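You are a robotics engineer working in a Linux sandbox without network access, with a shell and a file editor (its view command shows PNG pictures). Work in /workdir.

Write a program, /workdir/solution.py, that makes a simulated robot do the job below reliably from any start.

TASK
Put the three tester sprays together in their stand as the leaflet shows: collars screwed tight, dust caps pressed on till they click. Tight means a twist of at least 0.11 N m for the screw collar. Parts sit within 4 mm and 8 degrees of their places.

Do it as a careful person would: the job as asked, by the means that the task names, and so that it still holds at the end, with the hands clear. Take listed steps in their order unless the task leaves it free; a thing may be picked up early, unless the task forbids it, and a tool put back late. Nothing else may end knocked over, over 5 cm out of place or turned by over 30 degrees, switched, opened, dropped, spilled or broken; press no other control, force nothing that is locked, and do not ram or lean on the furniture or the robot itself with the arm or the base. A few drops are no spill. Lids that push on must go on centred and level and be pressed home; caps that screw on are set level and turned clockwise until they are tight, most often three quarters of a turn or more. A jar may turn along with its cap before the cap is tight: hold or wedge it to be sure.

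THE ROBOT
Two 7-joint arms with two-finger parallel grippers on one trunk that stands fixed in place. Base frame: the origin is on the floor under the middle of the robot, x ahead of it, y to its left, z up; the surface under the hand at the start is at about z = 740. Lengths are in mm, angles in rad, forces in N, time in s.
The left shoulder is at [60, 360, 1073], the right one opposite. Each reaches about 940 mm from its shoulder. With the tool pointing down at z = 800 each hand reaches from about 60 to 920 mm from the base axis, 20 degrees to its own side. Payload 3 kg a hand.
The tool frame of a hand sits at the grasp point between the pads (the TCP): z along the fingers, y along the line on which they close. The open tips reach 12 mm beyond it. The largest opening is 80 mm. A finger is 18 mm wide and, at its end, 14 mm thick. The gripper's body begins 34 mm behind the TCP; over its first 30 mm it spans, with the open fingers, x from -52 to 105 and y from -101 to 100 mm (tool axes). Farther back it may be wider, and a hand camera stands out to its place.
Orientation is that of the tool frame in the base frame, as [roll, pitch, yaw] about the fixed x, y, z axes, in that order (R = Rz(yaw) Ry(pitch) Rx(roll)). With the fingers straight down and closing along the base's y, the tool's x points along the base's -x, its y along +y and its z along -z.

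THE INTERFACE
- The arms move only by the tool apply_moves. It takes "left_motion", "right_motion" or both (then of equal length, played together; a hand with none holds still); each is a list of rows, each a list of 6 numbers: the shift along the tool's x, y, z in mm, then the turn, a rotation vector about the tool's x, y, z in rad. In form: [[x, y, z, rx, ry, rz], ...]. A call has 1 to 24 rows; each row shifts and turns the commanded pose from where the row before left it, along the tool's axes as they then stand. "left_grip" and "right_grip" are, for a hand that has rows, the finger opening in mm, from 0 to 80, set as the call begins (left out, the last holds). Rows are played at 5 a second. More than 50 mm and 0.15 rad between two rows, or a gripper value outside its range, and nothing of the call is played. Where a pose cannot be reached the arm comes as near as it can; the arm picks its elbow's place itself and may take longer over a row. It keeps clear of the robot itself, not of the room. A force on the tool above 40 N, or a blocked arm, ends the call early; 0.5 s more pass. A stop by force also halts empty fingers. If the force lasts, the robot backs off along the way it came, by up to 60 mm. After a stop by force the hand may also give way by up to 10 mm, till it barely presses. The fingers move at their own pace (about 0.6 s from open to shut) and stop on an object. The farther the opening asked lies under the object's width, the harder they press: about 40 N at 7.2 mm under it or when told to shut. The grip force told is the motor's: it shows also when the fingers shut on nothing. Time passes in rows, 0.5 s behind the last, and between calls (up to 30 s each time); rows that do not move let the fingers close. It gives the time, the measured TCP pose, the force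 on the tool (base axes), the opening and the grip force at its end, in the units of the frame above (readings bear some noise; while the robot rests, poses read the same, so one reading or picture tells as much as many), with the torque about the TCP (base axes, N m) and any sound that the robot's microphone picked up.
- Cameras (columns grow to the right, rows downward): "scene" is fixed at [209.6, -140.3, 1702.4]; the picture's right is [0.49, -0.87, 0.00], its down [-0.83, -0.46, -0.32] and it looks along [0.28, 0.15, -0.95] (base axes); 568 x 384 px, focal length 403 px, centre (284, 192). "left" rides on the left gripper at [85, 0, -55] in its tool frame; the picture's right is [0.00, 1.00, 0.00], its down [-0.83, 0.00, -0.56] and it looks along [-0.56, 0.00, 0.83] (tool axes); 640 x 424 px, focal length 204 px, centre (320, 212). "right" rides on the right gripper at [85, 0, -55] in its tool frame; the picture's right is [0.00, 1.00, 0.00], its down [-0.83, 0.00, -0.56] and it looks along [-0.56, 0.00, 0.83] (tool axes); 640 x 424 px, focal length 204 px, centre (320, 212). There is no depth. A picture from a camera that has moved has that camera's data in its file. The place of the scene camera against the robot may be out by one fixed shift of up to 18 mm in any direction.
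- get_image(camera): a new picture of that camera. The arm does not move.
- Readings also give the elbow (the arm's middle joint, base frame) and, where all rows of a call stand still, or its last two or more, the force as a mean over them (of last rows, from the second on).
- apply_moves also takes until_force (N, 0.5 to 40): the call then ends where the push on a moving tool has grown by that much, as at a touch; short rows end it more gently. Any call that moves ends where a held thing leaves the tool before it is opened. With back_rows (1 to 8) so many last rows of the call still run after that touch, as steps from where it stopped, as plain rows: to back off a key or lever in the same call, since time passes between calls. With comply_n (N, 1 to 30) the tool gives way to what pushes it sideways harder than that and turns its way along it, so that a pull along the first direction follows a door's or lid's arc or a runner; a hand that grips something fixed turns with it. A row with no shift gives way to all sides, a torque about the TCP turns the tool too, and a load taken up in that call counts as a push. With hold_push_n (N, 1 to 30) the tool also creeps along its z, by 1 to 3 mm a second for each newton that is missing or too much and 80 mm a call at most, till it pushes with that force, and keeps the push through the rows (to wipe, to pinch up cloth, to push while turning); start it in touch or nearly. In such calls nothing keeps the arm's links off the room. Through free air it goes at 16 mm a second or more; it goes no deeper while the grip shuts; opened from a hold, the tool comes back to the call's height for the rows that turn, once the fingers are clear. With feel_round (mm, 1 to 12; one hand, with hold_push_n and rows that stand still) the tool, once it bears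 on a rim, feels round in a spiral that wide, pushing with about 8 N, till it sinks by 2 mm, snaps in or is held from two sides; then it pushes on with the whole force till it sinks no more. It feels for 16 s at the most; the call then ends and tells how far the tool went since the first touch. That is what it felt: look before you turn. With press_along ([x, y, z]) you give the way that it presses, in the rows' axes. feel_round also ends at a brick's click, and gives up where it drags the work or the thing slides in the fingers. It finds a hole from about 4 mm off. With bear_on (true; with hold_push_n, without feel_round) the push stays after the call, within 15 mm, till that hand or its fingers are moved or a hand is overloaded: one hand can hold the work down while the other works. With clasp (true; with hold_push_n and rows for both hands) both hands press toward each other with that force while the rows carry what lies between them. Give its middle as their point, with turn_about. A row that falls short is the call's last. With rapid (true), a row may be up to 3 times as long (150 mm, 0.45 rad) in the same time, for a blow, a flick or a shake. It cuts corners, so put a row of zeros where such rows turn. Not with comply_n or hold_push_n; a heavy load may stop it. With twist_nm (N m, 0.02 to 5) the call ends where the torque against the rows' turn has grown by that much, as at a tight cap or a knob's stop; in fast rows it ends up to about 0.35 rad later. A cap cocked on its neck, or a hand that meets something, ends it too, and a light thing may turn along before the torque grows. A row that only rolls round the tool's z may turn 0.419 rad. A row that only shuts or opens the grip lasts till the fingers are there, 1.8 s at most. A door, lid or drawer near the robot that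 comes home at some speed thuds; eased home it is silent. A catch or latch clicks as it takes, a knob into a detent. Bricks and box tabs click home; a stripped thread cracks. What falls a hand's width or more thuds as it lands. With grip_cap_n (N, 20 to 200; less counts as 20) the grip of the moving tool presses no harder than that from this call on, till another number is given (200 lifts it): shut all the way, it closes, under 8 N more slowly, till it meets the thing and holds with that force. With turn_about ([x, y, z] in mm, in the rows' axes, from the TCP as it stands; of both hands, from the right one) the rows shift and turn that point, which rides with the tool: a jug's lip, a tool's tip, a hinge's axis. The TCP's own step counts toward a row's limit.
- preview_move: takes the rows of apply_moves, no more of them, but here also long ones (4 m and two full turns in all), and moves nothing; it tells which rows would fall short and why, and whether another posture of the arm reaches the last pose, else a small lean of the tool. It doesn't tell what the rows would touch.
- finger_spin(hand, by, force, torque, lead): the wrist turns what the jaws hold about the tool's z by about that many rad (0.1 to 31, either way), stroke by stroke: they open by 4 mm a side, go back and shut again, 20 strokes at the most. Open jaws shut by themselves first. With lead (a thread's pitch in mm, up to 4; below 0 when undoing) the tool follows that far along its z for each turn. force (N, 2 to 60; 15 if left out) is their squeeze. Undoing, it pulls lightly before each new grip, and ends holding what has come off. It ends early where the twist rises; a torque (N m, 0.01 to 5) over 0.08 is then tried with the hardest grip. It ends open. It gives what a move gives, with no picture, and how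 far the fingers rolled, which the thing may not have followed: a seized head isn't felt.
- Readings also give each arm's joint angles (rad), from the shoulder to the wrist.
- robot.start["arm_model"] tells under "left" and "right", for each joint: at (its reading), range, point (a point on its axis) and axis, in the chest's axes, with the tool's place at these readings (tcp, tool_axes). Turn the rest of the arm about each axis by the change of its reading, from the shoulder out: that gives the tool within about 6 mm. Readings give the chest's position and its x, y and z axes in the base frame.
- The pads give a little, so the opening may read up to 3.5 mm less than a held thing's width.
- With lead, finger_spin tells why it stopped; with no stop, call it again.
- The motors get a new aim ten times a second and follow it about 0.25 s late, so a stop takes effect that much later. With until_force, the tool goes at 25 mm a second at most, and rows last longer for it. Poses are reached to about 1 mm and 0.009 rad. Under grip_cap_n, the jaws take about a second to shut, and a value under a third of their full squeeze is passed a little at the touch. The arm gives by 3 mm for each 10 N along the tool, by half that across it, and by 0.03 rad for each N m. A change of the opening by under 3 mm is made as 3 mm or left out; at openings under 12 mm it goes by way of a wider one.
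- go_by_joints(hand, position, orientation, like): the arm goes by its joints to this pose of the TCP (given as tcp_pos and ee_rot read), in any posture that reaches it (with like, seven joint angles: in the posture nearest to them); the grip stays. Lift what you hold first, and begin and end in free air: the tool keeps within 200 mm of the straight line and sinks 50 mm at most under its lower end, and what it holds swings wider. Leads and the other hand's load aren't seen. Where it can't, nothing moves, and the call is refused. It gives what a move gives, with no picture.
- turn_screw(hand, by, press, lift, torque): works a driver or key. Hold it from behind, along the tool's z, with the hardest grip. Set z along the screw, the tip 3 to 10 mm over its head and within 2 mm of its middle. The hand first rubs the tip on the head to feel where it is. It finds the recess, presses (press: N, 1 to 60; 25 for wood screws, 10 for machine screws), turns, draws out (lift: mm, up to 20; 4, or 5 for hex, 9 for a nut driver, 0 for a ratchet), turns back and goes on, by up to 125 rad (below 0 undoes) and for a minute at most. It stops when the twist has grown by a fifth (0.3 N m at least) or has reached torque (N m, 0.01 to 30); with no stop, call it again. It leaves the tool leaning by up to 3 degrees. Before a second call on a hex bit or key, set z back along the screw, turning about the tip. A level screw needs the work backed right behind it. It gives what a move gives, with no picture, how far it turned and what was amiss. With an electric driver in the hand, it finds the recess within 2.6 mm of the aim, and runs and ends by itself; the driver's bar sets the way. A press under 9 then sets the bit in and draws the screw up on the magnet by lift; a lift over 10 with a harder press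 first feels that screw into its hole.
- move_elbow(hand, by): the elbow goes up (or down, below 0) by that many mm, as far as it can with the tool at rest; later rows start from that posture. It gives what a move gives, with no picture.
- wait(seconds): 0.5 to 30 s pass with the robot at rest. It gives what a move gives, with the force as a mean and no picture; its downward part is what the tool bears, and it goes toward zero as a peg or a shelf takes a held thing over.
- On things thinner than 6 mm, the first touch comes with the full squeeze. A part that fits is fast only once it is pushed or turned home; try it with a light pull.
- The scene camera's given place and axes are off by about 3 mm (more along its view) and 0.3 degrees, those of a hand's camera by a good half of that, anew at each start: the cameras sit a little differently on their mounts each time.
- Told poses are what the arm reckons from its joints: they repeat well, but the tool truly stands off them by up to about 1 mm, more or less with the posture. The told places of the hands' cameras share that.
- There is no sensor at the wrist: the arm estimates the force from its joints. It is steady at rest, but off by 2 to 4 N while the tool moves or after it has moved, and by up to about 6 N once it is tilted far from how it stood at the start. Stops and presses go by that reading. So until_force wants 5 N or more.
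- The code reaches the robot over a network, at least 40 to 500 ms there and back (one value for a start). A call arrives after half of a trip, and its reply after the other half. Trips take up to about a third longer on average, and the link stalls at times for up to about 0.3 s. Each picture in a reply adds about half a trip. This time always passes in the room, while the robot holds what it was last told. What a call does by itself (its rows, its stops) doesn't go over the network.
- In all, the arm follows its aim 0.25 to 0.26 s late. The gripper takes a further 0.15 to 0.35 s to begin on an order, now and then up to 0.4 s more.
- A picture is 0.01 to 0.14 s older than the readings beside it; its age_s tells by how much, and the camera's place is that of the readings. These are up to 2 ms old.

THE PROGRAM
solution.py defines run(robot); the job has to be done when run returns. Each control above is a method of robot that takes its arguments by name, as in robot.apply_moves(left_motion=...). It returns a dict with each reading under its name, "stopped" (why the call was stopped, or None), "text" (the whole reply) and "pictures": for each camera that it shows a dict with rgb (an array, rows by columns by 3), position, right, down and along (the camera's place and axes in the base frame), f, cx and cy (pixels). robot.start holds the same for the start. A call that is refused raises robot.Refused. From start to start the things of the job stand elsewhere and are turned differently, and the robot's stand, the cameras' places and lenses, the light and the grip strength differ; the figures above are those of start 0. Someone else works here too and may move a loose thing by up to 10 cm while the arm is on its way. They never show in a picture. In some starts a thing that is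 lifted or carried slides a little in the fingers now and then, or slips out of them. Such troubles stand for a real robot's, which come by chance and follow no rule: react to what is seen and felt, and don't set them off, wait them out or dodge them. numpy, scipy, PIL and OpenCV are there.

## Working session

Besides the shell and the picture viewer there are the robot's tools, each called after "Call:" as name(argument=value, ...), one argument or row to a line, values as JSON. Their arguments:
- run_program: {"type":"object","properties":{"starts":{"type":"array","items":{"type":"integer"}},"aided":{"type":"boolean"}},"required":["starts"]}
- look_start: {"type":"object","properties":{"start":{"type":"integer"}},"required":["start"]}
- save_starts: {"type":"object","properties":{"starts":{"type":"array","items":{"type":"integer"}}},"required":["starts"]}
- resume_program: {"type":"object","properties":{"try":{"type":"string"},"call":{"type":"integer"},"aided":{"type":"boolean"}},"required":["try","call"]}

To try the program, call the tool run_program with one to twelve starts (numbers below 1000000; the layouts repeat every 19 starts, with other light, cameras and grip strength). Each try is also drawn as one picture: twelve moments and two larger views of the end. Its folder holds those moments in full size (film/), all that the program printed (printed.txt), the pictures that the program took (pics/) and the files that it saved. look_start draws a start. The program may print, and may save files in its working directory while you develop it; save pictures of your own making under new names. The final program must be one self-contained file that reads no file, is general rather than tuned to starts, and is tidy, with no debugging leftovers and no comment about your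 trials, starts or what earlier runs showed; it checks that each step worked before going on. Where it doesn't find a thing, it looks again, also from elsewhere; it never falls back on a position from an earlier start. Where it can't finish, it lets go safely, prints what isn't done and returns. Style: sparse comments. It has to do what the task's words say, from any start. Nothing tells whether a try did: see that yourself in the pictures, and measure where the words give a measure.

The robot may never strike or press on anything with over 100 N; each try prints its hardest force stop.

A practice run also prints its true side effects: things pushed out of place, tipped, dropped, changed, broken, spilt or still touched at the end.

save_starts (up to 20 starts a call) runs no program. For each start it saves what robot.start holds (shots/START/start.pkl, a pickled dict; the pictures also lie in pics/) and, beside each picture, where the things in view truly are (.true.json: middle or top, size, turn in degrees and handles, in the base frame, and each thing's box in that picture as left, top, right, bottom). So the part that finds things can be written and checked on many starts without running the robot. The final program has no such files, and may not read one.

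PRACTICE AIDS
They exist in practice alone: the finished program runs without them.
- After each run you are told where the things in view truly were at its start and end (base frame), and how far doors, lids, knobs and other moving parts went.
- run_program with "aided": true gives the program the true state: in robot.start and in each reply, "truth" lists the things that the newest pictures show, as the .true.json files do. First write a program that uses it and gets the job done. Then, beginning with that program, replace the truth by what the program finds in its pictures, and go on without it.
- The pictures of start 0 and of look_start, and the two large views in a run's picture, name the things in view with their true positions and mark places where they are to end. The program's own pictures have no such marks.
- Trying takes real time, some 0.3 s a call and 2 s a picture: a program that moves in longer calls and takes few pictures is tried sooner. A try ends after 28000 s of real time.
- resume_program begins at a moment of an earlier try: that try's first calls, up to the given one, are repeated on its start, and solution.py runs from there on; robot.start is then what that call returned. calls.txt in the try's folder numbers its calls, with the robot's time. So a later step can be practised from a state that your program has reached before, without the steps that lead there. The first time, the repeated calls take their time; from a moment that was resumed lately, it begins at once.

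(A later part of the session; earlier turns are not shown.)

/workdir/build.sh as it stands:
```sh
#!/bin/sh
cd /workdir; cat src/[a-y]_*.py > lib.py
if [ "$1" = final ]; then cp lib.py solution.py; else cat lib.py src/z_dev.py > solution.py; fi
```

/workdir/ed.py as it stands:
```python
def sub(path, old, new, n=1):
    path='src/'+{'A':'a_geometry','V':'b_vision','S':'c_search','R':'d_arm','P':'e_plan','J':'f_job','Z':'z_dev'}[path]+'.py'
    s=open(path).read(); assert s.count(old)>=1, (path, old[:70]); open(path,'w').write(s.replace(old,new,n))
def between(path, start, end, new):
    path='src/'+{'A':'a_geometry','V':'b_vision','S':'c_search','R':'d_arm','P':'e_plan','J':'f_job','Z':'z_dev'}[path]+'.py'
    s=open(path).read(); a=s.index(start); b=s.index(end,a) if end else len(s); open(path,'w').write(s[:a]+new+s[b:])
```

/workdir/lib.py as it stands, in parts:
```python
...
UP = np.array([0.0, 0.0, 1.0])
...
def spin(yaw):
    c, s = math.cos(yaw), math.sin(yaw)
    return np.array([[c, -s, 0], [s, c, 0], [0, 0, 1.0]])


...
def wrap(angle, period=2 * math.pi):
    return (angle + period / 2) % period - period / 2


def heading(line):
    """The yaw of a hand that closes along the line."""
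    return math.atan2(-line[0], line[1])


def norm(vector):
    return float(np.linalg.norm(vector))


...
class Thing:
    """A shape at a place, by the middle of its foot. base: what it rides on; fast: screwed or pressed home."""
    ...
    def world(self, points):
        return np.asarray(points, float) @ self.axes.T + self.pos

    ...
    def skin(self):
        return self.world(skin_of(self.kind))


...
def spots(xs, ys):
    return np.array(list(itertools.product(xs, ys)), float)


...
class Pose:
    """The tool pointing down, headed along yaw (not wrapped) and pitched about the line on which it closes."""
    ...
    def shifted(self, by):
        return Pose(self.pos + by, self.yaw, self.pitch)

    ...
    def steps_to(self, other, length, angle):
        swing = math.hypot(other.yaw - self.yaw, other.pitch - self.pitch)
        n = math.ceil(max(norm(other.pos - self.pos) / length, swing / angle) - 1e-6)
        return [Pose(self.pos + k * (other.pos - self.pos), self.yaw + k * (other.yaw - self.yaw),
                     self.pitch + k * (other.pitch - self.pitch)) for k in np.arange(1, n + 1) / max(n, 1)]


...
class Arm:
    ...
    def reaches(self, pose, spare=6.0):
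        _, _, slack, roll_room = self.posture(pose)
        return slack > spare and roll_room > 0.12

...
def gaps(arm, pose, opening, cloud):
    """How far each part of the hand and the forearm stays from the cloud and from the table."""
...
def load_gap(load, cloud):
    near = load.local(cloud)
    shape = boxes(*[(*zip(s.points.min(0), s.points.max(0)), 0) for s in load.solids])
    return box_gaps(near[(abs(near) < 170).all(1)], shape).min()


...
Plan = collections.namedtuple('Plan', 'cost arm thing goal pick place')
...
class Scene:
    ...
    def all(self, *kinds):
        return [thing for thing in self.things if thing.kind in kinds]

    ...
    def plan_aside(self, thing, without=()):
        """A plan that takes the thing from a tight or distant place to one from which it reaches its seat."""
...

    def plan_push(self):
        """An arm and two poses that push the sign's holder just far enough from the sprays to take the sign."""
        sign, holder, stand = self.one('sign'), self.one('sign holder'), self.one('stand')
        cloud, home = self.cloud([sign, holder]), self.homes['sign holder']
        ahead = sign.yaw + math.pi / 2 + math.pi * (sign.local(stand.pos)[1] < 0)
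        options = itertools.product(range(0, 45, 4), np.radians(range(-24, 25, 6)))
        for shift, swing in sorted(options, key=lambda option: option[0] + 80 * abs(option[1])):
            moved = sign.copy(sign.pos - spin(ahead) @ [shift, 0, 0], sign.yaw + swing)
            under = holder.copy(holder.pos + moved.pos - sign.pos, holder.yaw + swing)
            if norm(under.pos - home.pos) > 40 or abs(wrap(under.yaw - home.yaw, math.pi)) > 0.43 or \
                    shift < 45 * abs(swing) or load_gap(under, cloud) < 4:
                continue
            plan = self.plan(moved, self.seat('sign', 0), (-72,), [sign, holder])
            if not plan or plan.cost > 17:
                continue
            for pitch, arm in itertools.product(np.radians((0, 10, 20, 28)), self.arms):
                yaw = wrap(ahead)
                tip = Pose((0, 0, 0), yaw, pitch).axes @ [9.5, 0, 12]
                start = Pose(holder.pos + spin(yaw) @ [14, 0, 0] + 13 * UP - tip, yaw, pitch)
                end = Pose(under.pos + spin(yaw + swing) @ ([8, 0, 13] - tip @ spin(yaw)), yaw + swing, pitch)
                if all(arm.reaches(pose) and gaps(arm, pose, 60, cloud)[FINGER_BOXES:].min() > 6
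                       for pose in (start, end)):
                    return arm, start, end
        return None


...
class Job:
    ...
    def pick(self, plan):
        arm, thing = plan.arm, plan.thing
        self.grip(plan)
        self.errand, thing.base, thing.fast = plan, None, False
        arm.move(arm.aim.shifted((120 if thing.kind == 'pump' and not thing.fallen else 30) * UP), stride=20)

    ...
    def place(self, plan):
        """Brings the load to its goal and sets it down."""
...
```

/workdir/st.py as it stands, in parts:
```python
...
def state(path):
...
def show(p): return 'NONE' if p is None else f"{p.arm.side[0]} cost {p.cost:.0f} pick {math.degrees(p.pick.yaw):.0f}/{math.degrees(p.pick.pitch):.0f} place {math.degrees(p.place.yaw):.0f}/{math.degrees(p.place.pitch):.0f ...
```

```bash
cd /workdir && sed -n 1,330p src/f_job.py
```

```text
# ---------------------------------------------------------------- the job

HIGH = TABLE + 305
PITCH = 3.0 / (2 * math.pi)
WIND = 0.25
REPEATS = 4
WANTED = {**dict.fromkeys(COLOURS, 1), 'pump holder': 1, 'stand': 1, 'sign': 1, 'leaflet': 2, 'cap': 3, 'collar': 3,
          'pump': 3}
# Two rounds of places to look from, for the left hand: x, y, yaw.
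LOOKOUTS = (((400, 170, 0), (660, 170, 0), (560, 0, -1.05)), ((640, 300, -0.9), (720, 60, 0), (480, 20, 0.7)))
SUPPORTS = {'pump': COLOURS, 'collar': COLOURS, 'cap': ('collar',)}


class Job:
    def __init__(self, robot):
        self.arms = [Arm(robot, 'right'), Arm(robot, 'left')]
        self.scene = Scene(self.arms)
        self.errand, self.blocked = None, None
        self.doubted, self.silent = set(), set()
        # Things that may have fallen, each with the pictures that show it since.
        self.astray = {}

    # -- getting about

    def held(self):
        return [t for arm in self.arms if arm.grasp for t in (arm.grasp.thing, *self.scene.riders(arm.grasp.thing))]

    def standing(self, but=None):
        held = self.held()
        return [thing for thing in self.scene.things if thing not in held and thing is not but]

    def route(self, arm, goal, grip=None):
        """Goes up, across at the lowest height that is clear, and down."""
        cloud = self.scene.cloud(self.held())
        cloud = cloud[cloud[:, 2] > TABLE + 30]
        start, opening = arm.aim, max(arm.opening, grip or 0)
        if len(start.at_height(0).steps_to(goal.at_height(0), 14, 0.1)) < 2:
            return arm.move(goal, stride=25, rest=2, grip=grip)

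        def clear(pose):
            load = arm.grasp and arm.grasp.load_at(pose.pos, pose.axes)
            return gaps(arm, pose, opening, cloud).min() > 14 and \
                (not load or load.pos[2] > TABLE + 45 and load_gap(load.copy(load.pos - 10 * UP), cloud) > 9)

        lowest = max(min(start.pos[2], goal.pos[2]), TABLE + 90) if self.scene.things else HIGH
        for height in np.arange(lowest, max(lowest, HIGH + 30) + 1, 12):
            over = [pose.at_height(max(height, pose.pos[2])) for pose in (start, goal)]
            if all(clear(pose) for pose in over[0].steps_to(over[1], 20, 0.2)):
                break
        if grip and gaps(arm, start, opening, cloud).min() < 8:
            arm.move(over[0])
        arm.move(*over, goal, rest=2, grip=grip)

    def park(self, arm):
        if not arm.parked:
            self.route(arm, Pose((330, arm.sign * 580, 1080), arm.sign * 0.5))
            arm.parked = True

    def travel(self, arm, goal, grip=None):
        for other in self.arms:
            if other is not arm:
                self.park(other)
        arm.parked = False
        self.route(arm, goal, grip)

    def look_from(self, arm, pose, grip=None):
        self.travel(arm, pose, grip)
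        return arm.look()

    def hover(self, arm, pose):
        """The pose raised by up to 45 mm, as far as the arm reaches."""
        raised = [pose.shifted(more * UP) for more in (45, 30, 15)]
        return next((high for high in raised if arm.reaches(high, 15)), raised[-1])

    def vantage(self, arm, pose):
        """A pose over the given one that is headed across it, as one heading leaves distances along it unsure."""
        cloud = self.scene.cloud(self.held())
        side = 1 if pose.yaw < arm.bearing(pose.pos) + 0.4 else -1
        for swing, more in itertools.product(side * np.array([1.4, -1.4, 0.9, -0.9]), range(15, 140, 30)):
            turned = Pose(pose.pos + more * UP, pose.yaw + swing, pose.pitch * bool(arm.grasp))
            if arm.reaches(turned, 15) and gaps(arm, turned, 80, cloud).min() > 14 and arm.swings(turned, pose):
                return turned
        return self.hover(arm, pose)

    # -- looking

    def look_around(self, lookouts):
        views = []
        for arm in sorted(self.arms, key=lambda arm: arm.parked):
            taken = [self.look_from(arm, Pose((x, arm.sign * y, HIGH), arm.sign * yaw), None if arm.grasp else 80)
                     for x, y, yaw in lookouts]
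            if not arm.mount.any() and not arm.grasp:
                mount = calibrate(taken)
                arm.mount = arm.mount if mount is None else mount
                for view in taken:
                    view.remount(arm.mount)
            views += taken
        return views

    def survey(self):
        """Finds everything; looks again from other places for what doesn't show."""
        views = []
        for lookouts in LOOKOUTS:
            views += self.look_around(lookouts)
            missing = self.take_stock(views)
            if not missing:
                break
        self.scene.clutter = find_clutter(views, self.standing())
        # A thing that merely doesn't show now is looked for again when its turn comes.
        for kind in missing:
            things = self.scene.all(kind)
            if len(things) < WANTED[kind] or any(self.astray.get(thing) == [] for thing in things):
                raise Trouble(f'a {kind} was not found')

    def take_stock(self, views):
        missing = []
        for kind, count in WANTED.items():
            lost = [thing for thing in self.standing() if thing.kind == kind and kind != 'leaflet'
                    and not thing.seated and not self.recognise(thing, views)]
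            known = [thing for thing in self.standing() if thing not in lost and thing.base not in lost]
            new = count - len(self.scene.all(kind))
            if new and kind in PATTERNS:
                found = search(kind, new, views, known, ((650, 1100), (-300, 800)) if kind == 'leaflet' else BENCH)
                missing += [kind] * (new - len(found)) * (kind != 'leaflet')
                for thing in found:
                    self.add(thing)
                known += found
            for thing in lost:
                if self.find_again(thing, views, known):
                    known.append(thing)
                else:
                    missing.append(kind)
        return missing

    def recognise(self, thing, views):
        """Finds a known thing where it was last, or else in a seat or hole that it may have fallen into."""
        scene = self.scene
        if thing.kind == 'pump' and thing.base:
            return True
        places = [thing] * (thing not in self.astray) + scene.open_seats(thing.kind)
        for place in places + scene.open_holes() * (thing.kind == 'pump'):
            seen = self.locate(thing, views, moves_of(place) + shifts(0.3 * UP), place)
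            if seen:
                self.shift(thing, seen)
                thing.base = thing.base if place.seated else place.base
                scene.settle(thing)
                self.astray.pop(thing, None)
                return True
        return False

    def find_again(self, thing, views, known):
        """Searches the whole table for a thing that has been moved or has fallen."""
        if thing.kind not in BULKS:
            self.astray.pop(thing, None)
        found = thing.kind in PATTERNS and thing not in self.astray and search(thing.kind, 1, views, known)
        seen = found[0] if found else thing.kind in BULKS and search_fallen(thing.kind, views, known)
        if seen:
            self.shift(thing, seen)
            self.doubted.discard(thing)
            if not found:
                self.astray[thing] = views
        return bool(seen)

    def examine(self, thing):
        """Sees from close by, and from two sides, how a thing has come to rest."""
        views = self.astray.pop(thing)
        middle, cloud = thing.world(BULKS[thing.kind][0] * UP), self.scene.cloud()
        arm = self.arms[int(middle[1] > 0)]
        for rise, back in itertools.product(range(80, 220, 15), (0, 50, 100, 150)):
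            yaw = arm.bearing(middle) / 2
            over = Pose(middle + spin(yaw) @ [-back, 0, rise], yaw, back / 300)
            if arm.reaches(over, 15) and gaps(arm, over, 80, cloud).min() > 14:
                views = views + [self.look_from(arm, pose, 80) for pose in (self.vantage(arm, over), over)]
                seen = search_fallen(thing.kind, views, self.standing(but=thing), thing)
                if not seen:
                    raise Trouble(f'the {thing.kind} does not show from close by')
                self.shift(thing, seen)
                return self.scene.settle(thing)

    def add(self, thing):
        scene = self.scene
        scene.things.append(thing)
        if thing.kind == 'pump holder':
            thing.axes = spin(wrap(thing.yaw + math.pi / 2, math.pi) - math.pi / 2)
            scene.things += scene.open_holes()
        if thing.kind == 'sign':
            thing.base = Thing('sign holder', thing.pos - 10 * UP, thing.yaw)
            scene.things.append(thing.base)
            scene.homes['sign holder'] = thing.base.copy()

    def shift(self, thing, to):
        """Notes that the thing, with all that rides on it, stands elsewhere."""
        if thing.kind in ('pump holder', 'sign'):
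            to = to.copy(yaw=thing.yaw + wrap(to.yaw - thing.yaw, math.pi))
        if thing.kind == 'sign' and thing.base and not thing.seated:
            self.scene.relocate(thing.base, to.copy(to.pos - 10 * UP))
        self.scene.relocate(thing, to)

    def locate(self, thing, views, moves, place=None, latest=0.0):
        """The thing as the pictures show it near its known place, or near the one given; else None."""
        place = place or thing
        trial = place.copy()
        match = fit(trial, views, self.standing(but=thing), moves)
        if match.points < 20 or match.share < 0.4 or match.latest < latest or norm(trial.pos - place.pos) > 14:
            return None
        return trial if place.fallen else trial.copy([*trial.pos[:2], place.pos[2]], trial.yaw)

    def sight(self, thing, views, surely=False):
        """Refines where the thing stands. surely: it can't have gone, even if it doesn't show."""
        across = abs(views[0].hand.axes[:, 1] @ views[-1].hand.axes[:, 1]) < 0.7
        moves = moves_of(thing) + shifts((2 if across else 0.3) * UP)
        if not across and views[-1].hand.axes[2, 2] > -0.5:
            moves = sideways(views[-1])
        seen = self.locate(thing, views, moves, latest=0.3)
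        if seen:
            self.shift(thing, seen)
        elif not surely:
            raise Trouble(f'the {thing.kind} is not where it was')

    def review(self, view):
        """Checks that the loose things near the hand still stand where they were seen."""
        things = self.standing()
        for thing in things:
            if not thing.base and thing not in self.doubted and norm(thing.pos - view.hand.pos) < 330:
                shown, share = view.presence(thing, things)
                if shown > 40 and share < 0.15:
                    self.doubted.add(thing)
                    raise Trouble(f'the {thing.kind} seems to have moved')

    def check_stand(self):
        """Looks whether the caps and the sign still stand in their places."""
        arm = min(self.arms, key=lambda arm: arm.parked)
        front = self.scene.one('stand').pos + [-70, 0, 230]
        view = self.look_from(arm, Pose(front, arm.bearing(front) / 2), 80)
        for thing in self.scene.all('cap', 'sign'):
            shown, _ = view.presence(thing, self.standing())
            if shown > 40 and thing not in self.doubted and not self.locate(thing, [view], SLIDE):
                self.doubted.add(thing)
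                thing.base = None
                raise Trouble(f'the {thing.kind} seems to have left its place')

    def check_grasp(self, arm, view):
        """Sees how the load sits in the fingers, in which it may have slid."""
        grasp, held, (x, y, z) = arm.grasp, view.load, view.hand.axes.T
        if not arm.holds():
            raise Trouble(f'the {held.kind} has left the hand')
        if held.kind == 'sign' or grasp.thing.fallen:
            return
        moves, trials = shifts(1.5 * z), []
        if held.kind != 'pump':
            moves += shifts(0.5 * x) + turns((0.015 if PARTS[held.kind].symmetry else 0.003) * y)
        for slide in range(0, 21, 5):
            view.carry(held.copy(held.pos - slide * UP))
            match = fit(view.load, [view], [], moves, about=view.load.local(view.hand.pos))
            trials.append((match.merit * (1 if slide else 2.5), match, view.load))
        _, match, load = max(trials, key=lambda trial: trial[0])
        unsure = 8 if held.kind == 'pump' else 3.5 if PARTS[held.kind].symmetry else 0
        if match.points > 30 and match.share > 0.4 and norm(load.pos - held.pos) > unsure:
            arm.grasp = Grasp(grasp.thing, view.hand.pos, view.hand.axes, load)
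            if abs(arm.grasp.pitch - grasp.pitch) < 0.06:
                arm.grasp.pitch = grasp.pitch
        view.carry(arm.grasp.load_at(view.hand.pos, view.hand.axes))

    # -- handling

    def grip(self, plan):
        arm, thing, part = plan.arm, plan.thing, PARTS[plan.thing.kind]
        line = plan.pick.axes[:, 1] @ thing.axes
        twist, clearance = heading(line), 55 if thing.fallen else part.height - part.grasp + 21
        hold = thing.local(plan.pick.pos)

        def pose(rise):
            yaw = plan.pick.yaw + wrap(heading(thing.axes @ line) - plan.pick.yaw)
            return Pose([*thing.world(hold)[:2], plan.pick.pos[2] + rise], yaw, plan.pick.pitch)

        views = [self.look_from(arm, self.vantage(arm, pose(clearance)), open_width(thing, twist))]
        self.sight(thing, views)
        self.review(views[0])
        views.append(self.look_from(arm, pose(clearance)))
        self.sight(thing, views)
        arm.trim(pose(clearance), within=1.3)
        if arm.lower(arm.pos[2] - pose(0).pos[2], 8):
            raise Trouble(f'the hand touched something on its way down to the {thing.kind}')
        arm.set_grip(0)
        if not part.fills(arm.opening, twist):
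            self.astray[thing] = []
            raise Trouble(f'the fingers missed the {thing.kind}')
        arm.grasp = Grasp(thing, arm.pos, arm.axes)
        arm.grasp.foot[1] = 0
        if part.symmetry == math.pi:
            arm.grasp.twist = wrap(round(arm.grasp.twist / (math.pi / 2)) * math.pi / 2)

    def pick(self, plan):
        arm, thing = plan.arm, plan.thing
        self.grip(plan)
        self.errand, thing.base, thing.fast = plan, None, False
        arm.move(arm.aim.shifted((120 if thing.kind == 'pump' and not thing.fallen else 30) * UP), stride=20)

    def sight_goal(self, goal, views):
        """Where the load's foot is to go, by what it is to stand on."""
        if not goal.seated:
            return goal
        self.sight(self.scene.one('stand'), views)
        goal = self.scene.seat(goal.kind, goal.index)
        for under in self.scene.stack(goal.pos):
            if under.kind in SUPPORTS.get(goal.kind, ()):
                if len(views) > 1:
                    self.sight(under, views, surely=True)
                goal.pos[:2] = under.pos[:2]
        return goal

    def place(self, plan):
        """Brings the load to its goal and sets it down."""
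        arm, thing, goal, part = plan.arm, plan.thing, plan.goal, PARTS[plan.thing.kind]
        if thing.fallen and not goal.seated:
            return self.set_down(arm, plan.place)
        goal = self.scene.seat(thing.kind, goal.index) if goal.seated else goal
        yaw = self.scene.plan_place(arm, goal)
        if yaw is None:
            raise Trouble(f'there is no room to set the {thing.kind} down')
        twist, stroke = yaw - goal.yaw, part.stroke if goal.seated else 20
        lead = goal.axes @ [0, -25, 0] * (thing.kind == 'sign')

        def pose(offset):
            return arm.grasp.pose_for(goal.pos + offset, yaw + wrap(goal.yaw + twist - yaw))

        snug = goal.seated and thing.kind in SUPPORTS
        views = [self.look_from(arm, (self.vantage if snug else self.hover)(arm, pose(lead + stroke * UP)))]
```

```bash
cd /workdir && sed -n 330,640p src/f_job.py
```

```text
        views = [self.look_from(arm, (self.vantage if snug else self.hover)(arm, pose(lead + stroke * UP)))]
        self.check_grasp(arm, views[0])
        goal = self.sight_goal(goal, views)
        self.review(views[0])
        views.append(self.look_from(arm, pose(lead + stroke * UP)))
        self.check_grasp(arm, views[1])
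        goal = self.sight_goal(goal, views)
        clicks = arm.clicks
        if snug and thing.kind == 'collar':
            pump = next(under for under in self.scene.stack(goal.pos) if under.kind == 'pump')
            head = self.locate(pump, views, SLIDE + shifts(2 * UP)) or goal
            stroke = self.sink(arm, pose([*(head.pos - goal.pos)[:2], 0]), stroke, until=12)
        if goal.seated:
            self.sink(arm, pose(0), stroke)
        elif not arm.lower(stroke + 12, 6, gentle=24):
            raise Trouble(f'the {thing.kind} did not reach the table')
        self.scene.relocate(thing, goal.copy())
        if snug and thing.kind == 'collar':
            self.screw(arm)
        else:
            self.let_go(arm)
            thing.fast = arm.clicks > clicks
        if not thing.fast:
            view = arm.look()
            if not self.locate(thing, [view], sideways(view)):
                self.astray[thing] = []
                raise Trouble(f'the {thing.kind} is not where it was set down')
        self.scene.settle(thing)

    def sink(self, arm, seated, rise, until=None):
        """Lowers the load home, or until it is that far over it.

        Where it stops on a rim, lifts it and tries the likeliest other spot."""
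        kind = arm.grasp.thing.kind
        foot, part = arm.grasp.foot, PARTS[kind]
        offsets = np.c_[spots(*[np.linspace(-5, 5, 41) * part.slack] * 2), np.zeros(41 ** 2)]
        spread = (np.linalg.norm(offsets, axis=1) / part.slack) ** 2
        fresh = np.exp(-spread / 2) + 0.04 * np.exp(-spread / 12)
        belief, rim, drift = fresh, None, np.zeros(3)
        for _ in range(4 if kind in COLOURS else 40):
            best = offsets[cv2.GaussianBlur(belief.reshape(41, 41), (0, 0), 2.5).argmax()]
            arm.trim(seated.shifted(best - drift + rise * UP), foot, within=max(0.35, part.slack / 3))
            touched = arm.lower(rise - until, 6, gentle=12) if until else arm.lower(rise + 10, 6, gentle=19)
            at = arm.pos + arm.axes @ foot - seated.pos - seated.axes @ foot
            if not touched if until else touched and at[2] < part.play:
                return at[2]
            if not touched:
                break
            if rim is None or abs(at[2] - rim) > 3:
                belief, rim = fresh, at[2]
            belief = belief * (1 - 0.9 * np.exp(-(np.linalg.norm((offsets - at)[:, :2], axis=1) / part.slack) ** 4))
            drift = (drift + 0.5 * (at - best) * [1, 1, 0]).clip(-1.5, 1.5)
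            rise = at[2] + 3 if at[2] < 60 else part.stroke
            arm.move(arm.aim.shifted((rise - at[2] + 0.5) * UP))
        if kind in COLOURS:
            # The rim has swung it in the fingers by now.
            self.set_down(arm, self.scene.bare_pose(arm))
        raise Trouble(f'the {kind} did not reach its place')

    def set_down(self, arm, pose):
        """Lowers the load onto the table at about that pose, to be looked at afresh."""
        thing = arm.grasp.thing
        if norm((pose.pos - arm.aim.pos)[:2]) > 3:
            self.travel(arm, pose.shifted(30 * UP))
        arm.lower(arm.pos[2] - pose.pos[2] + 30, 6, gentle=45)
        self.scene.relocate(thing, arm.grasp.load_at(arm.pos, arm.axes))
        self.astray[thing] = []
        self.let_go(arm)

    def let_go(self, arm):
        grasp, thing = arm.grasp, arm.grasp.thing
        part, load = PARTS[thing.kind], grasp.load_at(arm.pos, arm.axes)
        if not thing.fallen:
            self.scene.relocate(thing, thing.copy([*load.pos[:2], thing.pos[2]], load.yaw))
        arm.grasp = None
        arm.set_grip(free_width(thing, grasp.twist))
        arm.move(arm.aim.shifted((part.height - part.grasp + 34) * UP), stride=20, rest=2)

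    def screw(self, arm):
        """Turns the held collar clockwise, stroke by stroke, until it is tight, and lets go."""
        grasp, collar, start = arm.grasp, arm.grasp.thing, arm.pose
        top = self.scene.seat('collar', 0).pos[2]
        turned = (top - collar.pos[2]) / PITCH
        axis = grasp.load_at(start.pos, start.axes).pos + (0.8 + PITCH * turned) * UP
        low, high = self.scene.free_turn(arm, start.shifted(-6 * UP), 44)

        def pose(angle, yaw):
            return grasp.pose_for(axis - PITCH * min(angle, 14) * UP, yaw)

        def stroke(angle):
            poses, done = [], 0
            while done < angle:
                done = min(angle, done + (0.14 if turned + done < 11.6 else 0.06))
                poses.append(pose(turned + done, arm.aim.yaw - done))
            return poses

        try:
            for _ in range(12):
                before = arm.aim.yaw
                stopped = arm.follow(stroke(before - low - WIND), twist_nm=0.3)
                turned += before - arm.aim.yaw
                arm.follow(stroke(WIND * bool(stopped)), rest=3)
                turned += WIND * bool(stopped)
                wound = arm.torque
                arm.set_grip(44)
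                if wound - arm.torque > 0.17:
                    collar.fast = True
                    # The bottle has wedged in its pocket: turn it straight again.
                    arm.set_grip(0)
                    return arm.move(Pose(arm.aim.pos + 0.5 * UP, arm.aim.yaw + 0.11), rest=1)
                if turned > 20:
                    break
                arm.roll(high)
                arm.trim(pose(turned, high), grasp.foot, within=0.8)
                arm.set_grip(0)
            raise Trouble('the collar does not get tight')
        finally:
            collar.pos[2] = top - min(PITCH * turned, 6)
            self.let_go(arm)

    def tighten(self, collar):
        plan = self.scene.plan(collar, collar)
        if not plan:
            raise Trouble('no way to reach a loose collar')
        self.grip(plan)
        self.screw(plan.arm)

    def press(self, cap):
        """Presses the cap on with the shut fingertips until it clicks."""
        arm = min(self.arms, key=lambda arm: norm(arm.pos - cap.pos))
        if norm(arm.pos - cap.pos) > 90:
            plan = self.scene.plan(cap, cap)
            if not plan:
                raise Trouble('no way to reach a loose cap')
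            arm = plan.arm
            self.sight(cap, [self.look_from(arm, plan.pick.shifted(44 * UP), 40)])
        above, clicks = Pose(cap.pos + 52 * UP, arm.aim.yaw), arm.clicks
        arm.set_grip(0)
        arm.move(above, stride=15, rest=1)
        for force in (18, 28):
            arm.lower(22, force, gentle=18)
            arm.move(above, stride=10)
            cap.fast = arm.clicks > clicks
            if cap.fast:
                return
        self.silent.add(cap)

    def carry(self, plan):
        self.pick(plan)
        self.place(plan)

    def push_sign(self):
        push = self.scene.plan_push()
        if not push:
            return False
        arm, start, end = push
        sign = self.scene.one('sign')
        views = [self.look_from(arm, start.shifted(70 * UP), 60)]
        self.sight(sign, views)
        if arm.lower(70, 8, gentle=20):
            raise Trouble('the hand touched something behind the sign')
        arm.follow(start.steps_to(end, 3, 0.04), until_force=10)
        arm.move(arm.aim.shifted(spin(end.yaw) @ [4, 0, 0]), rest=1)
        arm.move(arm.aim.shifted(70 * UP), stride=20, rest=2)
        pushed = end.pos - start.pos + spin(start.yaw) @ [6, 0, 0]
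        self.shift(sign, sign.copy(sign.pos + pushed, sign.yaw + end.yaw - start.yaw))
        self.sight(sign, [arm.look()])
        return True

    # -- what comes next

    def free(self, thing):
        """Moves the thing to an easy place, or first the pump holder out of its way; tells whether it could."""
        scene = self.scene
        plan = scene.plan_aside(thing)
        if (not plan or plan.cost > 1.5 * EASY) and 'pump holder' not in scene.homes:
            room = scene.plan_room(thing)
            if room:
                scene.homes['pump holder'], self.blocked = room.thing.copy(), thing
                plan = room
        if plan:
            self.carry(plan)
        return bool(plan)

    def next_parts(self):
        """The parts that the leaflet calls for now, each with its seat."""
        scene = self.scene
        bottles = sorted(scene.loose(*COLOURS), key=lambda bottle: (bottle.fallen, -bottle.pos[0]))
        if bottles:
            return [(bottle, scene.seat(bottle.kind, COLOURS.index(bottle.kind))) for bottle in bottles[:1]]
        for kind in ('pump', 'collar', 'cap'):
            if scene.loose(kind):
                return [(thing, scene.open_seats(kind)[0]) for thing in scene.loose(kind)]
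        return [(sign, scene.seat('sign', 0)) for sign in scene.loose('sign')]

    def step(self):
        """Does the next thing; tells whether there was any left."""
        scene = self.scene
        if self.held():
            self.place(self.errand)
            return True
        for thing in scene.all('collar', 'cap'):
            if thing.seated and not thing.fast and thing not in self.silent:
                (self.tighten if thing.kind == 'collar' else self.press)(thing)
                return True
        for thing in scene.all(*BULKS):
            if thing in self.astray:
                self.examine(thing)
                return True
            if thing.fallen and self.free(thing):
                return True
        if self.blocked:
            thing, self.blocked = self.blocked, None
            return self.free(thing) or True
        if 'pump holder' in scene.homes:
            plan = scene.plan(scene.one('pump holder'), scene.homes['pump holder'])
            if plan:
                self.carry(plan)
                del scene.homes['pump holder']
                return True
        if scene.loose(*COLOURS):
            if any(scene.awkward(thing) and self.free(thing) for thing in scene.loose('collar', 'cap')):
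                return True
        parts = self.next_parts()
        if not parts:
            self.check_stand()
            return False
        plans = [scene.plan(thing, seat) for thing, seat in parts if PARTS[thing.kind].symmetry or not thing.fallen]
        plan = min(filter(None, plans), key=lambda plan: plan.cost, default=None)
        if not plan or plan.cost > 1.5 * EASY:
            thing = plan.thing if plan else parts[0][0]
            if thing.kind == 'sign' and self.push_sign():
                return True
            if thing.kind not in ('sign', 'pump') and not thing.fallen and self.free(thing):
                return True
        if not plan:
            raise Trouble(f'no way to take the {parts[0][0].kind} to its place')
        self.carry(plan)
        return True

    def withdraw(self, arm):
        """Takes the hand up and clear of whatever it was at."""
        if arm.parked:
            return
        arm.resync()
        arm.follow([])
        grasp = arm.grasp
        if grasp and not arm.holds():
            self.astray[grasp.thing] = []
            if arm.opening > 8:
                # The fingers have caught it by its neck.
                part, load = PARTS[grasp.thing.kind], grasp.load_at(arm.pos, arm.axes)
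                grasp.foot -= (part.height - part.grasp) * load.axes[:, 2] @ arm.axes
                self.set_down(arm, self.scene.bare_pose(arm))
            arm.grasp = None
        if not arm.grasp:
            arm.set_grip(arm.opening + 12)
        arm.follow(arm.aim.steps_to(arm.aim.shifted(np.clip(HIGH - arm.pos[2], 0, 170) * UP), 20, 1), rest=2)
        arm.resync()

    def work(self):
        """Works through the steps, looking anew after each trouble, until the same one keeps coming."""
        steps, troubles = iter(range(90)), collections.Counter()
        while max(troubles.values(), default=0) < REPEATS and sum(troubles.values()) < 5 * REPEATS:
            try:
                if troubles:
                    for arm in self.arms:
                        self.withdraw(arm)
                # A load held from the side would swing too wide on the way round the table.
                if not any(arm.grasp and abs(arm.grasp.pitch) > 0.3 for arm in self.arms):
                    self.survey()
                for _ in steps:
                    if not self.step():
                        break
                return
            except Trouble as trouble:
                print(f'Trouble: {trouble}.')
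                troubles[str(trouble)] += 1

    def undone(self):
        scene = self.scene
        counts = {kind: count - sum(t.seated and (t.fast or kind not in ('collar', 'cap')) for t in scene.all(kind))
                  for kind, count in WANTED.items() if kind in PARTS and kind != 'pump holder'}
        return [f'{count} x {kind}' for kind, count in counts.items() if count] + \
            ['the pump holder back in its place'] * ('pump holder' in scene.homes)

    def retire(self, arm):
        if arm.grasp:
            self.set_down(arm, self.scene.bare_pose(arm))
        self.park(arm)

    def run(self):
        self.work()
        for arm in sorted(self.arms, key=lambda arm: arm.parked):
            for last_step in (self.withdraw, self.retire):
                try:
                    last_step(arm)
                except Trouble as trouble:
                    print(f'Trouble: {trouble}.')
        print('Not done: ' + ', '.join(self.undone()) if self.undone() else 'All parts are in place.')


def run(robot):
    Job(robot).run()
```

```bash
cd /workdir && cat st.py top.py pl6.py res.sh; ls runs/030_start18 runs/023_start37 | head -80; export OMP_NUM_THREADS=1; ./build.sh; python3 top.py runs/030_start18/state057s.json
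```

```text
# load a saved state offline
from lib import *
import lib,json,time,sys
def state(path):
    d=json.load(open(path)); j=Job.__new__(Job); arms=[]
    for side,e in zip(('right','left'),d['arms']):
        a=Arm.__new__(Arm); a.side,a.sign=side,1 if side=='left' else -1
        a.shoulder,a.roll_range,a.mount,a.parked,a.clicks,a.grasp=np.array(e['shoulder']),e['rr'],np.array(e['mount']),e['parked'],0,None
        a.aim=Pose(*e['aim']); a.pos,a.axes,a.opening=a.aim.pos,a.aim.axes,40; arms.append(a)
    j.arms=arms; j.scene=Scene(arms); T=j.scene.things
    def mk(e):
        t=Thing(e[0],e[1],axes=np.array(e[2])); t.index,t.fast=e[4],e[5]; t.solids=t.solids[:e[6]]; return t
    T+=[mk(e) for e in d['things']]
    for t,e in zip(T,d['things']): t.base=None if e[3] is None else T[e[3]]
    j.scene.clutter=np.array(d['clutter'],float).reshape(-1,3); j.scene.homes={k:mk(e) for k,e in d['homes'].items()}
    return j
def show(p): return 'NONE' if p is None else f"{p.arm.side[0]} cost {p.cost:.0f} pick {math.degrees(p.pick.yaw):.0f}/{math.degrees(p.pick.pitch):.0f} place {math.degrees(p.place.yaw):.0f}/{math.degrees(p.place.pitch):.0f} to {p.goal.pos.round()}"
from st import *
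def top(sc,hi=(),s=0.8):
    im=np.full((int(760*s),int(1000*s),3),255,np.uint8); cl=sc.cloud(hi); cl=cl[cl[:,2].argsort()]
    px=lambda P:(np.c_[(500-P[:,1])*s,(1050-P[:,0])*s]).astype(int).clip(0,[im.shape[1]-1,im.shape[0]-1])
    for (u,v),z in zip(px(cl),cl[:,2]): im[v:v+3,u:u+3]=int(max(0,220-(z-740)*1.5))
    for t in hi:
        for u,v in px(t.skin()): im[v:v+2,u:u+2]=(0,0,255)
    return im
if __name__=='__main__':
    sc=state(sys.argv[1]).scene; cv2.imwrite('v/a.png',top(sc,[t for t in sc.things if t.fallen]))
import sys; sys.argv+=['1']
from pl4 import *
import multiprocessing as mp
def one(run):
    rng=np.random.default_rng(int(run.split('start')[1])); j=stage(run)
    if not j: return []
    sc=j.scene; old=(sc.loose(*COLOURS) if kind=='bottle' else sc.loose(kind))[0]; seat=sc.open_seats(old.kind)[0]; sc.things.remove(old); out=[]
    for _ in range(int(sys.argv[2])):
        while 1:
            t=lying(kind,(old.pos+rng.random()*(seat.pos-old.pos))[:2]+rng.normal(0,50,2),rng.random()*6.28)
            if kind=='bottle': t=Thing(old.kind,t.pos,axes=t.axes)
            if load_gap(t,sc.cloud())>1 and t.pos[0]>380: break
        sc.things.append(t); t0=time.time(); a=sc.plan_upright(t); t1=time.time(); b=a or sc.plan_lay(t) or sc.plan_room(t); t2=time.time()
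        out.append((a,b,t1-t0,t2-t1,t.world(60*UP).round(),run)); sc.things.remove(t)
    return [(a and show(a),b and show(b),*r) for a,b,*r in out]
if __name__=='__main__':
    R=sum(mp.Pool(2).map(one,sorted(glob.glob('runs/020_start*')),1),[])
    print(kind,len(R),np.mean([[r[0] is not None,r[1] is not None,r[2],r[3]] for r in R],0).round(2),'max t',max(r[2]+r[3] for r in R))
    print([(r[5][14:],r[4][:2].astype(int).tolist(),round(r[3])) for r in R if not r[1]])
    for r in R[:0]: print(r[0],r[1])
#!/bin/sh
# res.sh statefile [extra python]: dev build that resumes from that state
./build.sh; (echo "RESUME=__import__('json').loads(r'''$(cat $1)''')"; echo "$2") >> solution.py
runs/023_start37:
calls.txt
film
film.png
log.txt
look003.pkl
look005.pkl
look007.pkl
look010.pkl
look012.pkl
look014.pkl
look017.pkl
look019.pkl
look031.pkl
look033.pkl
look035.pkl
look038.pkl
look040.pkl
look042.pkl
look045.pkl
look047.pkl
look049.pkl
look051.pkl
look058.pkl
look060.pkl
look066.pkl
look068.pkl
look070.pkl
look075.pkl
look077.pkl
look082.pkl
look087.pkl
look089.pkl
look091.pkl
look094.pkl
look096.pkl
look098.pkl
look103.pkl
look105.pkl
look107.pkl
look110.pkl
look112.pkl
look114.pkl
pics
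printed.txt
solution.py
state014s.json
state022w.json
state042s.json
state047s.json
state066s.json
state082s.json
state082w.json
state098s.json
state098w.json
state114s.json
state114w.json

runs/030_start18:
calls.txt
film
film.png
log.txt
look003.pkl
look005.pkl
look007.pkl
look010.pkl
look012.pkl
look014.pkl
look016.pkl
look018.pkl
look020.pkl
look023.pkl
look025.pkl
look027.pkl
look029.pkl
look031.pkl
look041.pkl
look043.pkl
look045.pkl
```

View /workdir/v/a.png

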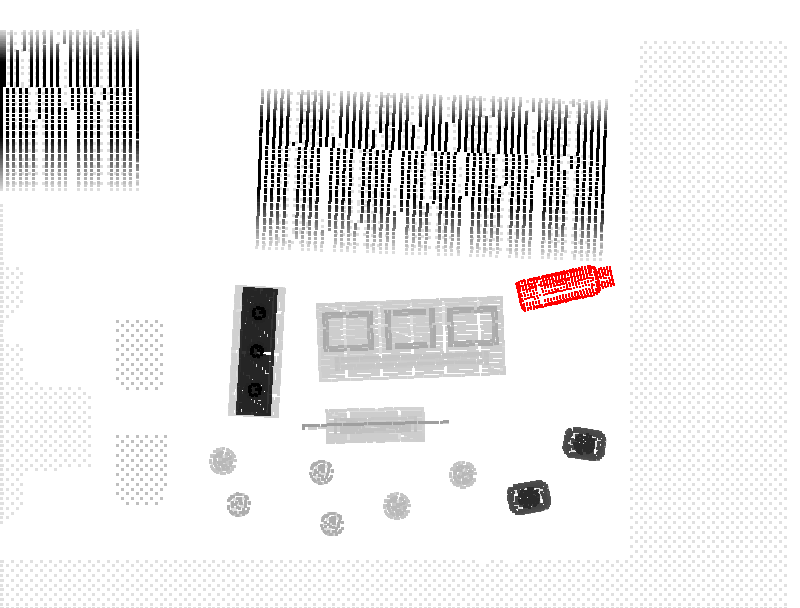

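```bash
cd /workdir && export OMP_NUM_THREADS=1; cat nat.py; python3 nat.py 2>&1 | tail -40; cat pl4.py | head -50
```

```text
import glob,re,collections
tot=collections.Counter(); ev=[]; runs=0; hit=0
for f in sorted(glob.glob('runs/0[12]*/log.txt')):
    cur=None;k=0;t0=0; e=[]; inj=False
    for l in open(f):
        m=re.match(r'#(\d+) (\d+)s +(.*)',l)
        if not m: continue
        n,t,r=int(m[1]),int(m[2]),m[3]
        if r.startswith('PICK'):
            cur=r.split()[1]; cur='bottle' if cur in('purple','green','orange') else cur; k+=1; tot[cur]+=1; inj=False
        if "'grip': 0.0" in r: t0=t
        if r.startswith('DROP'): inj=True
        if 'left the tool' in r and not r.startswith('TROUBLE') and not inj: e.append(f'{cur}/{k}/+{t-t0}s')
        m=re.search(r'inhand (\w+) n dfoot \[(\S+) (\S+) (\S+)\]',r)
        if m and abs(float(m[4]))>3: e.append(f'slide-{cur}/{k}/{m[4]}')
    runs+=1
    if e: hit+=1; print(f[5:-8],*e)
print(runs,hit,dict(tot))
020_start10 bottle/2/+4s
020_start8 bottle/4/+2s bottle/5/+4s
020_start9 sign/16/+1s
022_start19 pump/4/+313s
022_start8 bottle/3/+1s
023_start36 bottle/8/+4s sign/21/+9s
023_start37 bottle/1/+1s bottle/1/+3s
023_start40 sign/17/+2s
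024_start37 pump/5/+15s slide-collar/8/3.1
024_start40 bottle/3/+1s
025_start0 pump/7/+17s
025_start10 slide-bottle/2/14.6 slide-bottle/4/5.5
025_start12 bottle/1/+2s bottle/6/+1s pump/11/+2s
025_start4 bottle/3/+1s
028_start11 pump/6/+2s
73 15 {'bottle': 222, 'pump': 188, 'collar': 162, 'cap': 140, 'sign': 39}
from st import *
import glob,pickle
rng=np.random.default_rng(int(sys.argv[2])); kind=sys.argv[1]
def lying(kind,xy,yaw):
    k=COLOURS[0] if kind=='bottle' else kind
    t=Thing(k,[*xy,0],axes=spin(yaw)@turn([0,math.radians(85 if k=='pump' else 90),0])@spin(math.pi/2*(k in COLOURS)))
    t.pos+=t.pos-t.world(BULKS[k][0]*UP); t.pos[2]+=TABLE-t.skin()[:,2].min(); return t
def stage(run):
    for f in sorted(glob.glob(run+'/state*s.json')):
        j=state(f); sc=j.scene
        if any(t.seated for t in sc.all('sign')): return
        n={'pump':3+1,'collar':6+1,'cap':9+1,'bottle':1}[kind]
        if sum(t.seated for t in sc.things)>=n: return j
res=[]
if __name__=='__main__':
  for run in sorted(glob.glob('runs/020_start*')):
    j=stage(run)
    if not j: continue
    sc=j.scene; old=(sc.loose(*COLOURS) if kind=='bottle' else sc.loose(kind))[0]; seat=sc.open_seats(old.kind)[0]; sc.things.remove(old); out=[]
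    for _ in range(4):
        while 1:
            t=lying(kind,(old.pos+rng.random()*(seat.pos-old.pos))[:2]+rng.normal(0,50,2),rng.random()*6.28)
            if kind=='bottle': t=Thing(old.kind,t.pos,axes=t.axes)
            if load_gap(t,sc.cloud())>1 and t.pos[0]>380: break
        sc.things.append(t); t0=time.time()
        p=sc.plan(t,seat) if kind=='pump' else sc.plan_aside(t)
        cloud=sc.cloud([t]); any_pick=min([c for a in sc.arms for pt in STEEP_LEANS for c,_ in rate_poses(a,t,math.radians(pt),cloud)],default=None)
        out.append(f"{show(p).split(' to')[0]} ({'-' if any_pick is None else round(any_pick)})"); res.append((bool(p),any_pick is not None)); sc.things.remove(t)
    print(run[5:],' | '.join(out))
  print(kind,np.mean(res,0))
```

```bash
cd /workdir && export OMP_NUM_THREADS=1; cp -r src bak/src031; cat > /tmp/e.py <<'EOF'
from ed import *
sub('P','''    def plan_push(self):''','''    def plan_drag(self, thing):
        """A plan by which two fingertips slide a fallen bottle to where it can be taken, or None."""
        cloud = self.cloud([thing])
        over = np.r_[thing.world(48 * UP)[:2], thing.skin()[:, 2].max() + 12]
        room = min(load_gap(thing, cloud) - 1, 5)
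        options = itertools.product(spots(*[range(-150, 151, 30)] * 2), (0, 0.6, -0.6, 1.2, -1.2))
        for (x, y), swing in sorted(options, key=lambda option: norm(option[0]) + 60 * abs(option[1])):
            path = Pose(over).steps_to(Pose(over + [x, y, 0], swing), 15, 0.2)
            loads = [Thing(thing.kind, pose.pos + spin(pose.yaw) @ (thing.pos - over), axes=spin(pose.yaw) @ thing.axes)
                     for pose in path]
            if not path or load_gap(loads[-1], cloud) < 15 or any(load_gap(load, cloud) < room for load in loads):
                continue
            for arm, half_turns in itertools.product(self.arms, (0, 1, -1)):
                yaw = wrap(heading(thing.axes[:, 2]), math.pi) + math.pi * half_turns
                poses = [Pose(pose.pos, pose.yaw + yaw) for pose in [Pose(over), *path]]
                if all(arm.reaches(pose.shifted(50 * UP)) and gaps(arm, pose, 45, cloud).min() > 6 for pose in poses):
                    if self.plan_aside(loads[-1], [thing]):
                        return Plan(0, arm, thing, loads[-1], poses[0], poses[-1])
                    break
        return None

    def plan_push(self):''')
EOF
PYTHONPATH=. python3 /tmp/e.py; ./build.sh; cat > pl8.py <<'EOF'
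from st import *
for f in sys.argv[1:]:
    j=state(f); sc=j.scene
    for t in sc.things:
        if t.fallen:
            t0=time.time(); a=sc.plan_aside(t); t1=time.time(); p=sc.plan_drag(t)
            print(f,t.kind,t.world(48*UP).round(),show(a),'|',show(p),p and (p.place.pos-p.pick.pos).round(),'%.1f %.1f'%(t1-t0,time.time()-t1))
EOF
python3 pl8.py runs/030_start18/state057s.json runs/023_start37/state0*s.json
```

```text
runs/030_start18/state057s.json green [ 690. -196.  765.] NONE | r cost 0 pick 13/0 place 13/0 to [ 650. -149.  766.] [-30.   0.   0.] 0.7 0.8
runs/023_start37/state042s.json green [ 698. -134.  765.] NONE | NONE None 0.8 1.6
runs/023_start37/state047s.json green [ 698. -134.  764.] NONE | NONE None 1.1 1.5
runs/023_start37/state066s.json green [ 698. -134.  764.] NONE | NONE None 1.0 1.5
runs/023_start37/state082s.json green [ 698. -134.  764.] NONE | NONE None 1.2 1.6
runs/023_start37/state098s.json green [ 698. -134.  765.] NONE | NONE None 1.3 1.6
```

```bash
cd /workdir && export OMP_NUM_THREADS=1; python3 top.py runs/023_start37/state042s.json
```

```text
(no output)
```

View /workdir/v/a.png

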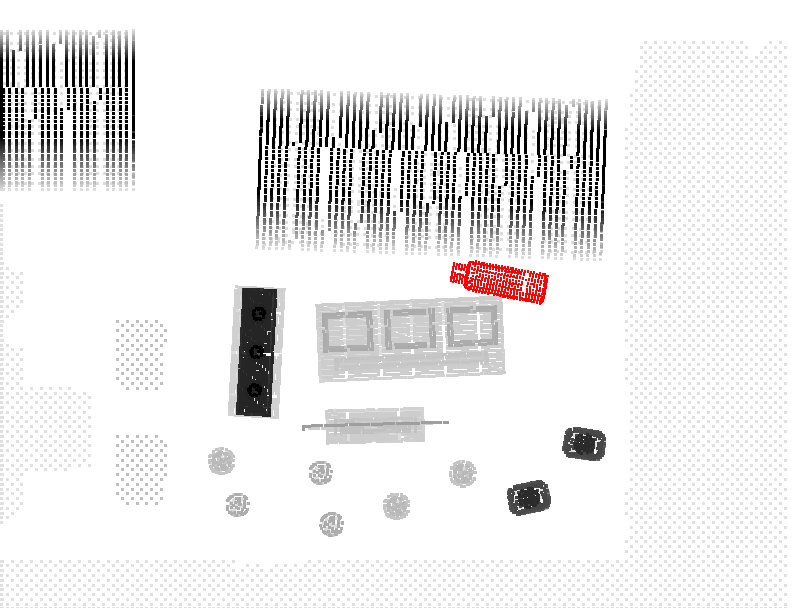

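```bash
cd /workdir && export OMP_NUM_THREADS=1; cat > /tmp/e.py <<'EOF'
from ed import *
between('P','''    def plan_drag(self, thing):''','''    def plan_push(self):''','''    def plan_drag(self, thing):
        """How two fingertips slide a fallen bottle, lengthways first, to where it can be taken.

        Gives the arm, its poses and the bottle as it will lie, or None."""
        cloud, yaw = self.cloud([thing]), wrap(heading(thing.axes[:, 2]), math.pi)
        start = Pose([*thing.world(48 * UP)[:2], thing.skin()[:, 2].max() + 12], yaw)
        room = min(load_gap(thing, cloud) - 3, 5)

        def dragged(pose):
            swing = spin(pose.yaw - yaw)
            return Thing(thing.kind, pose.pos + swing @ (thing.pos - start.pos), axes=swing @ thing.axes)

        options = itertools.product(range(-90, 91, 30), range(-240, 241, 40), (0, 0.6, -0.6, 1.2, -1.2))
        for across, along, swing in sorted(options, key=lambda option: abs(np.array(option)) @ [1, 0.7, 60])[1:]:
            corner = start.shifted(spin(yaw) @ [0, along, 0])
            end = Pose(corner.pos + spin(yaw) @ [across, 0, 0], yaw + swing)
            path = [start, *start.steps_to(corner, 10, 1), *corner.steps_to(end, 10, 0.1)]
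            if load_gap(dragged(end), cloud) < 15 or any(load_gap(dragged(pose), cloud) < room for pose in path):
                continue
            for arm, flip in itertools.product(self.arms, (0, math.pi, -math.pi)):
                poses = [Pose(pose.pos, pose.yaw + flip) for pose in path]
                if all(arm.reaches(pose.shifted(50 * UP)) and gaps(arm, pose, 45, cloud).min() > 4 for pose in poses):
                    if self.plan_aside(dragged(end), [thing]):
                        return arm, poses, dragged(end)
                    break
        return None

''')
EOF
PYTHONPATH=. python3 /tmp/e.py; ./build.sh; cat > pl8.py <<'EOF'
from st import *
def sd(p): return 'NONE' if not p else f"{p[0].side[0]} {(p[1][-1].pos-p[1][0].pos)[:2].round()} yaw {p[1][0].yaw:.2f}->{p[1][-1].yaw:.2f}"
if __name__=='__main__':
  for f in sys.argv[1:]:
    j=state(f); sc=j.scene
    for t in sc.things:
        if t.fallen:
            t0=time.time(); a=sc.plan_aside(t); t1=time.time(); p=sc.plan_drag(t)
            print(f,t.kind,t.world(48*UP).round(),load_gap(t,sc.cloud([t])).round(1),show(a),'|',sd(p),'%.1f %.1f'%(t1-t0,time.time()-t1))
EOF
grep -n "def plan_drag" -A3 lib.py | head; grep -n "def plan_push" lib.py; python3 pl8.py runs/030_start18/state057s.json runs/023_start37/state0*s.json
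```

```text
1178:    def plan_drag(self, thing):
1179-        """How two fingertips slide a fallen bottle, lengthways first, to where it can be taken.
1180-
1181-        Gives the arm, its poses and the bottle as it will lie, or None."""
1205:    def plan_push(self):
runs/030_start18/state057s.json green [ 690. -196.  765.] 6.2 NONE | r [-29.  -7.] yaw 0.22->0.22 0.8 0.6
runs/023_start37/state042s.json green [ 698. -134.  765.] 2.2 NONE | r [-14. -79.] yaw -0.18->-0.18 1.0 0.9
runs/023_start37/state047s.json green [ 698. -134.  764.] 2.5 NONE | r [-14. -79.] yaw -0.18->-0.18 1.0 1.0
runs/023_start37/state066s.json green [ 698. -134.  764.] 0.9 NONE | r [-14. -79.] yaw -0.18->-0.18 1.1 0.6
runs/023_start37/state082s.json green [ 698. -134.  764.] 2.5 NONE | NONE 1.2 1.6
runs/023_start37/state098s.json green [ 698. -134.  765.] 1.7 NONE | r [-14. -79.] yaw -0.18->-0.18 1.2 2.2
```

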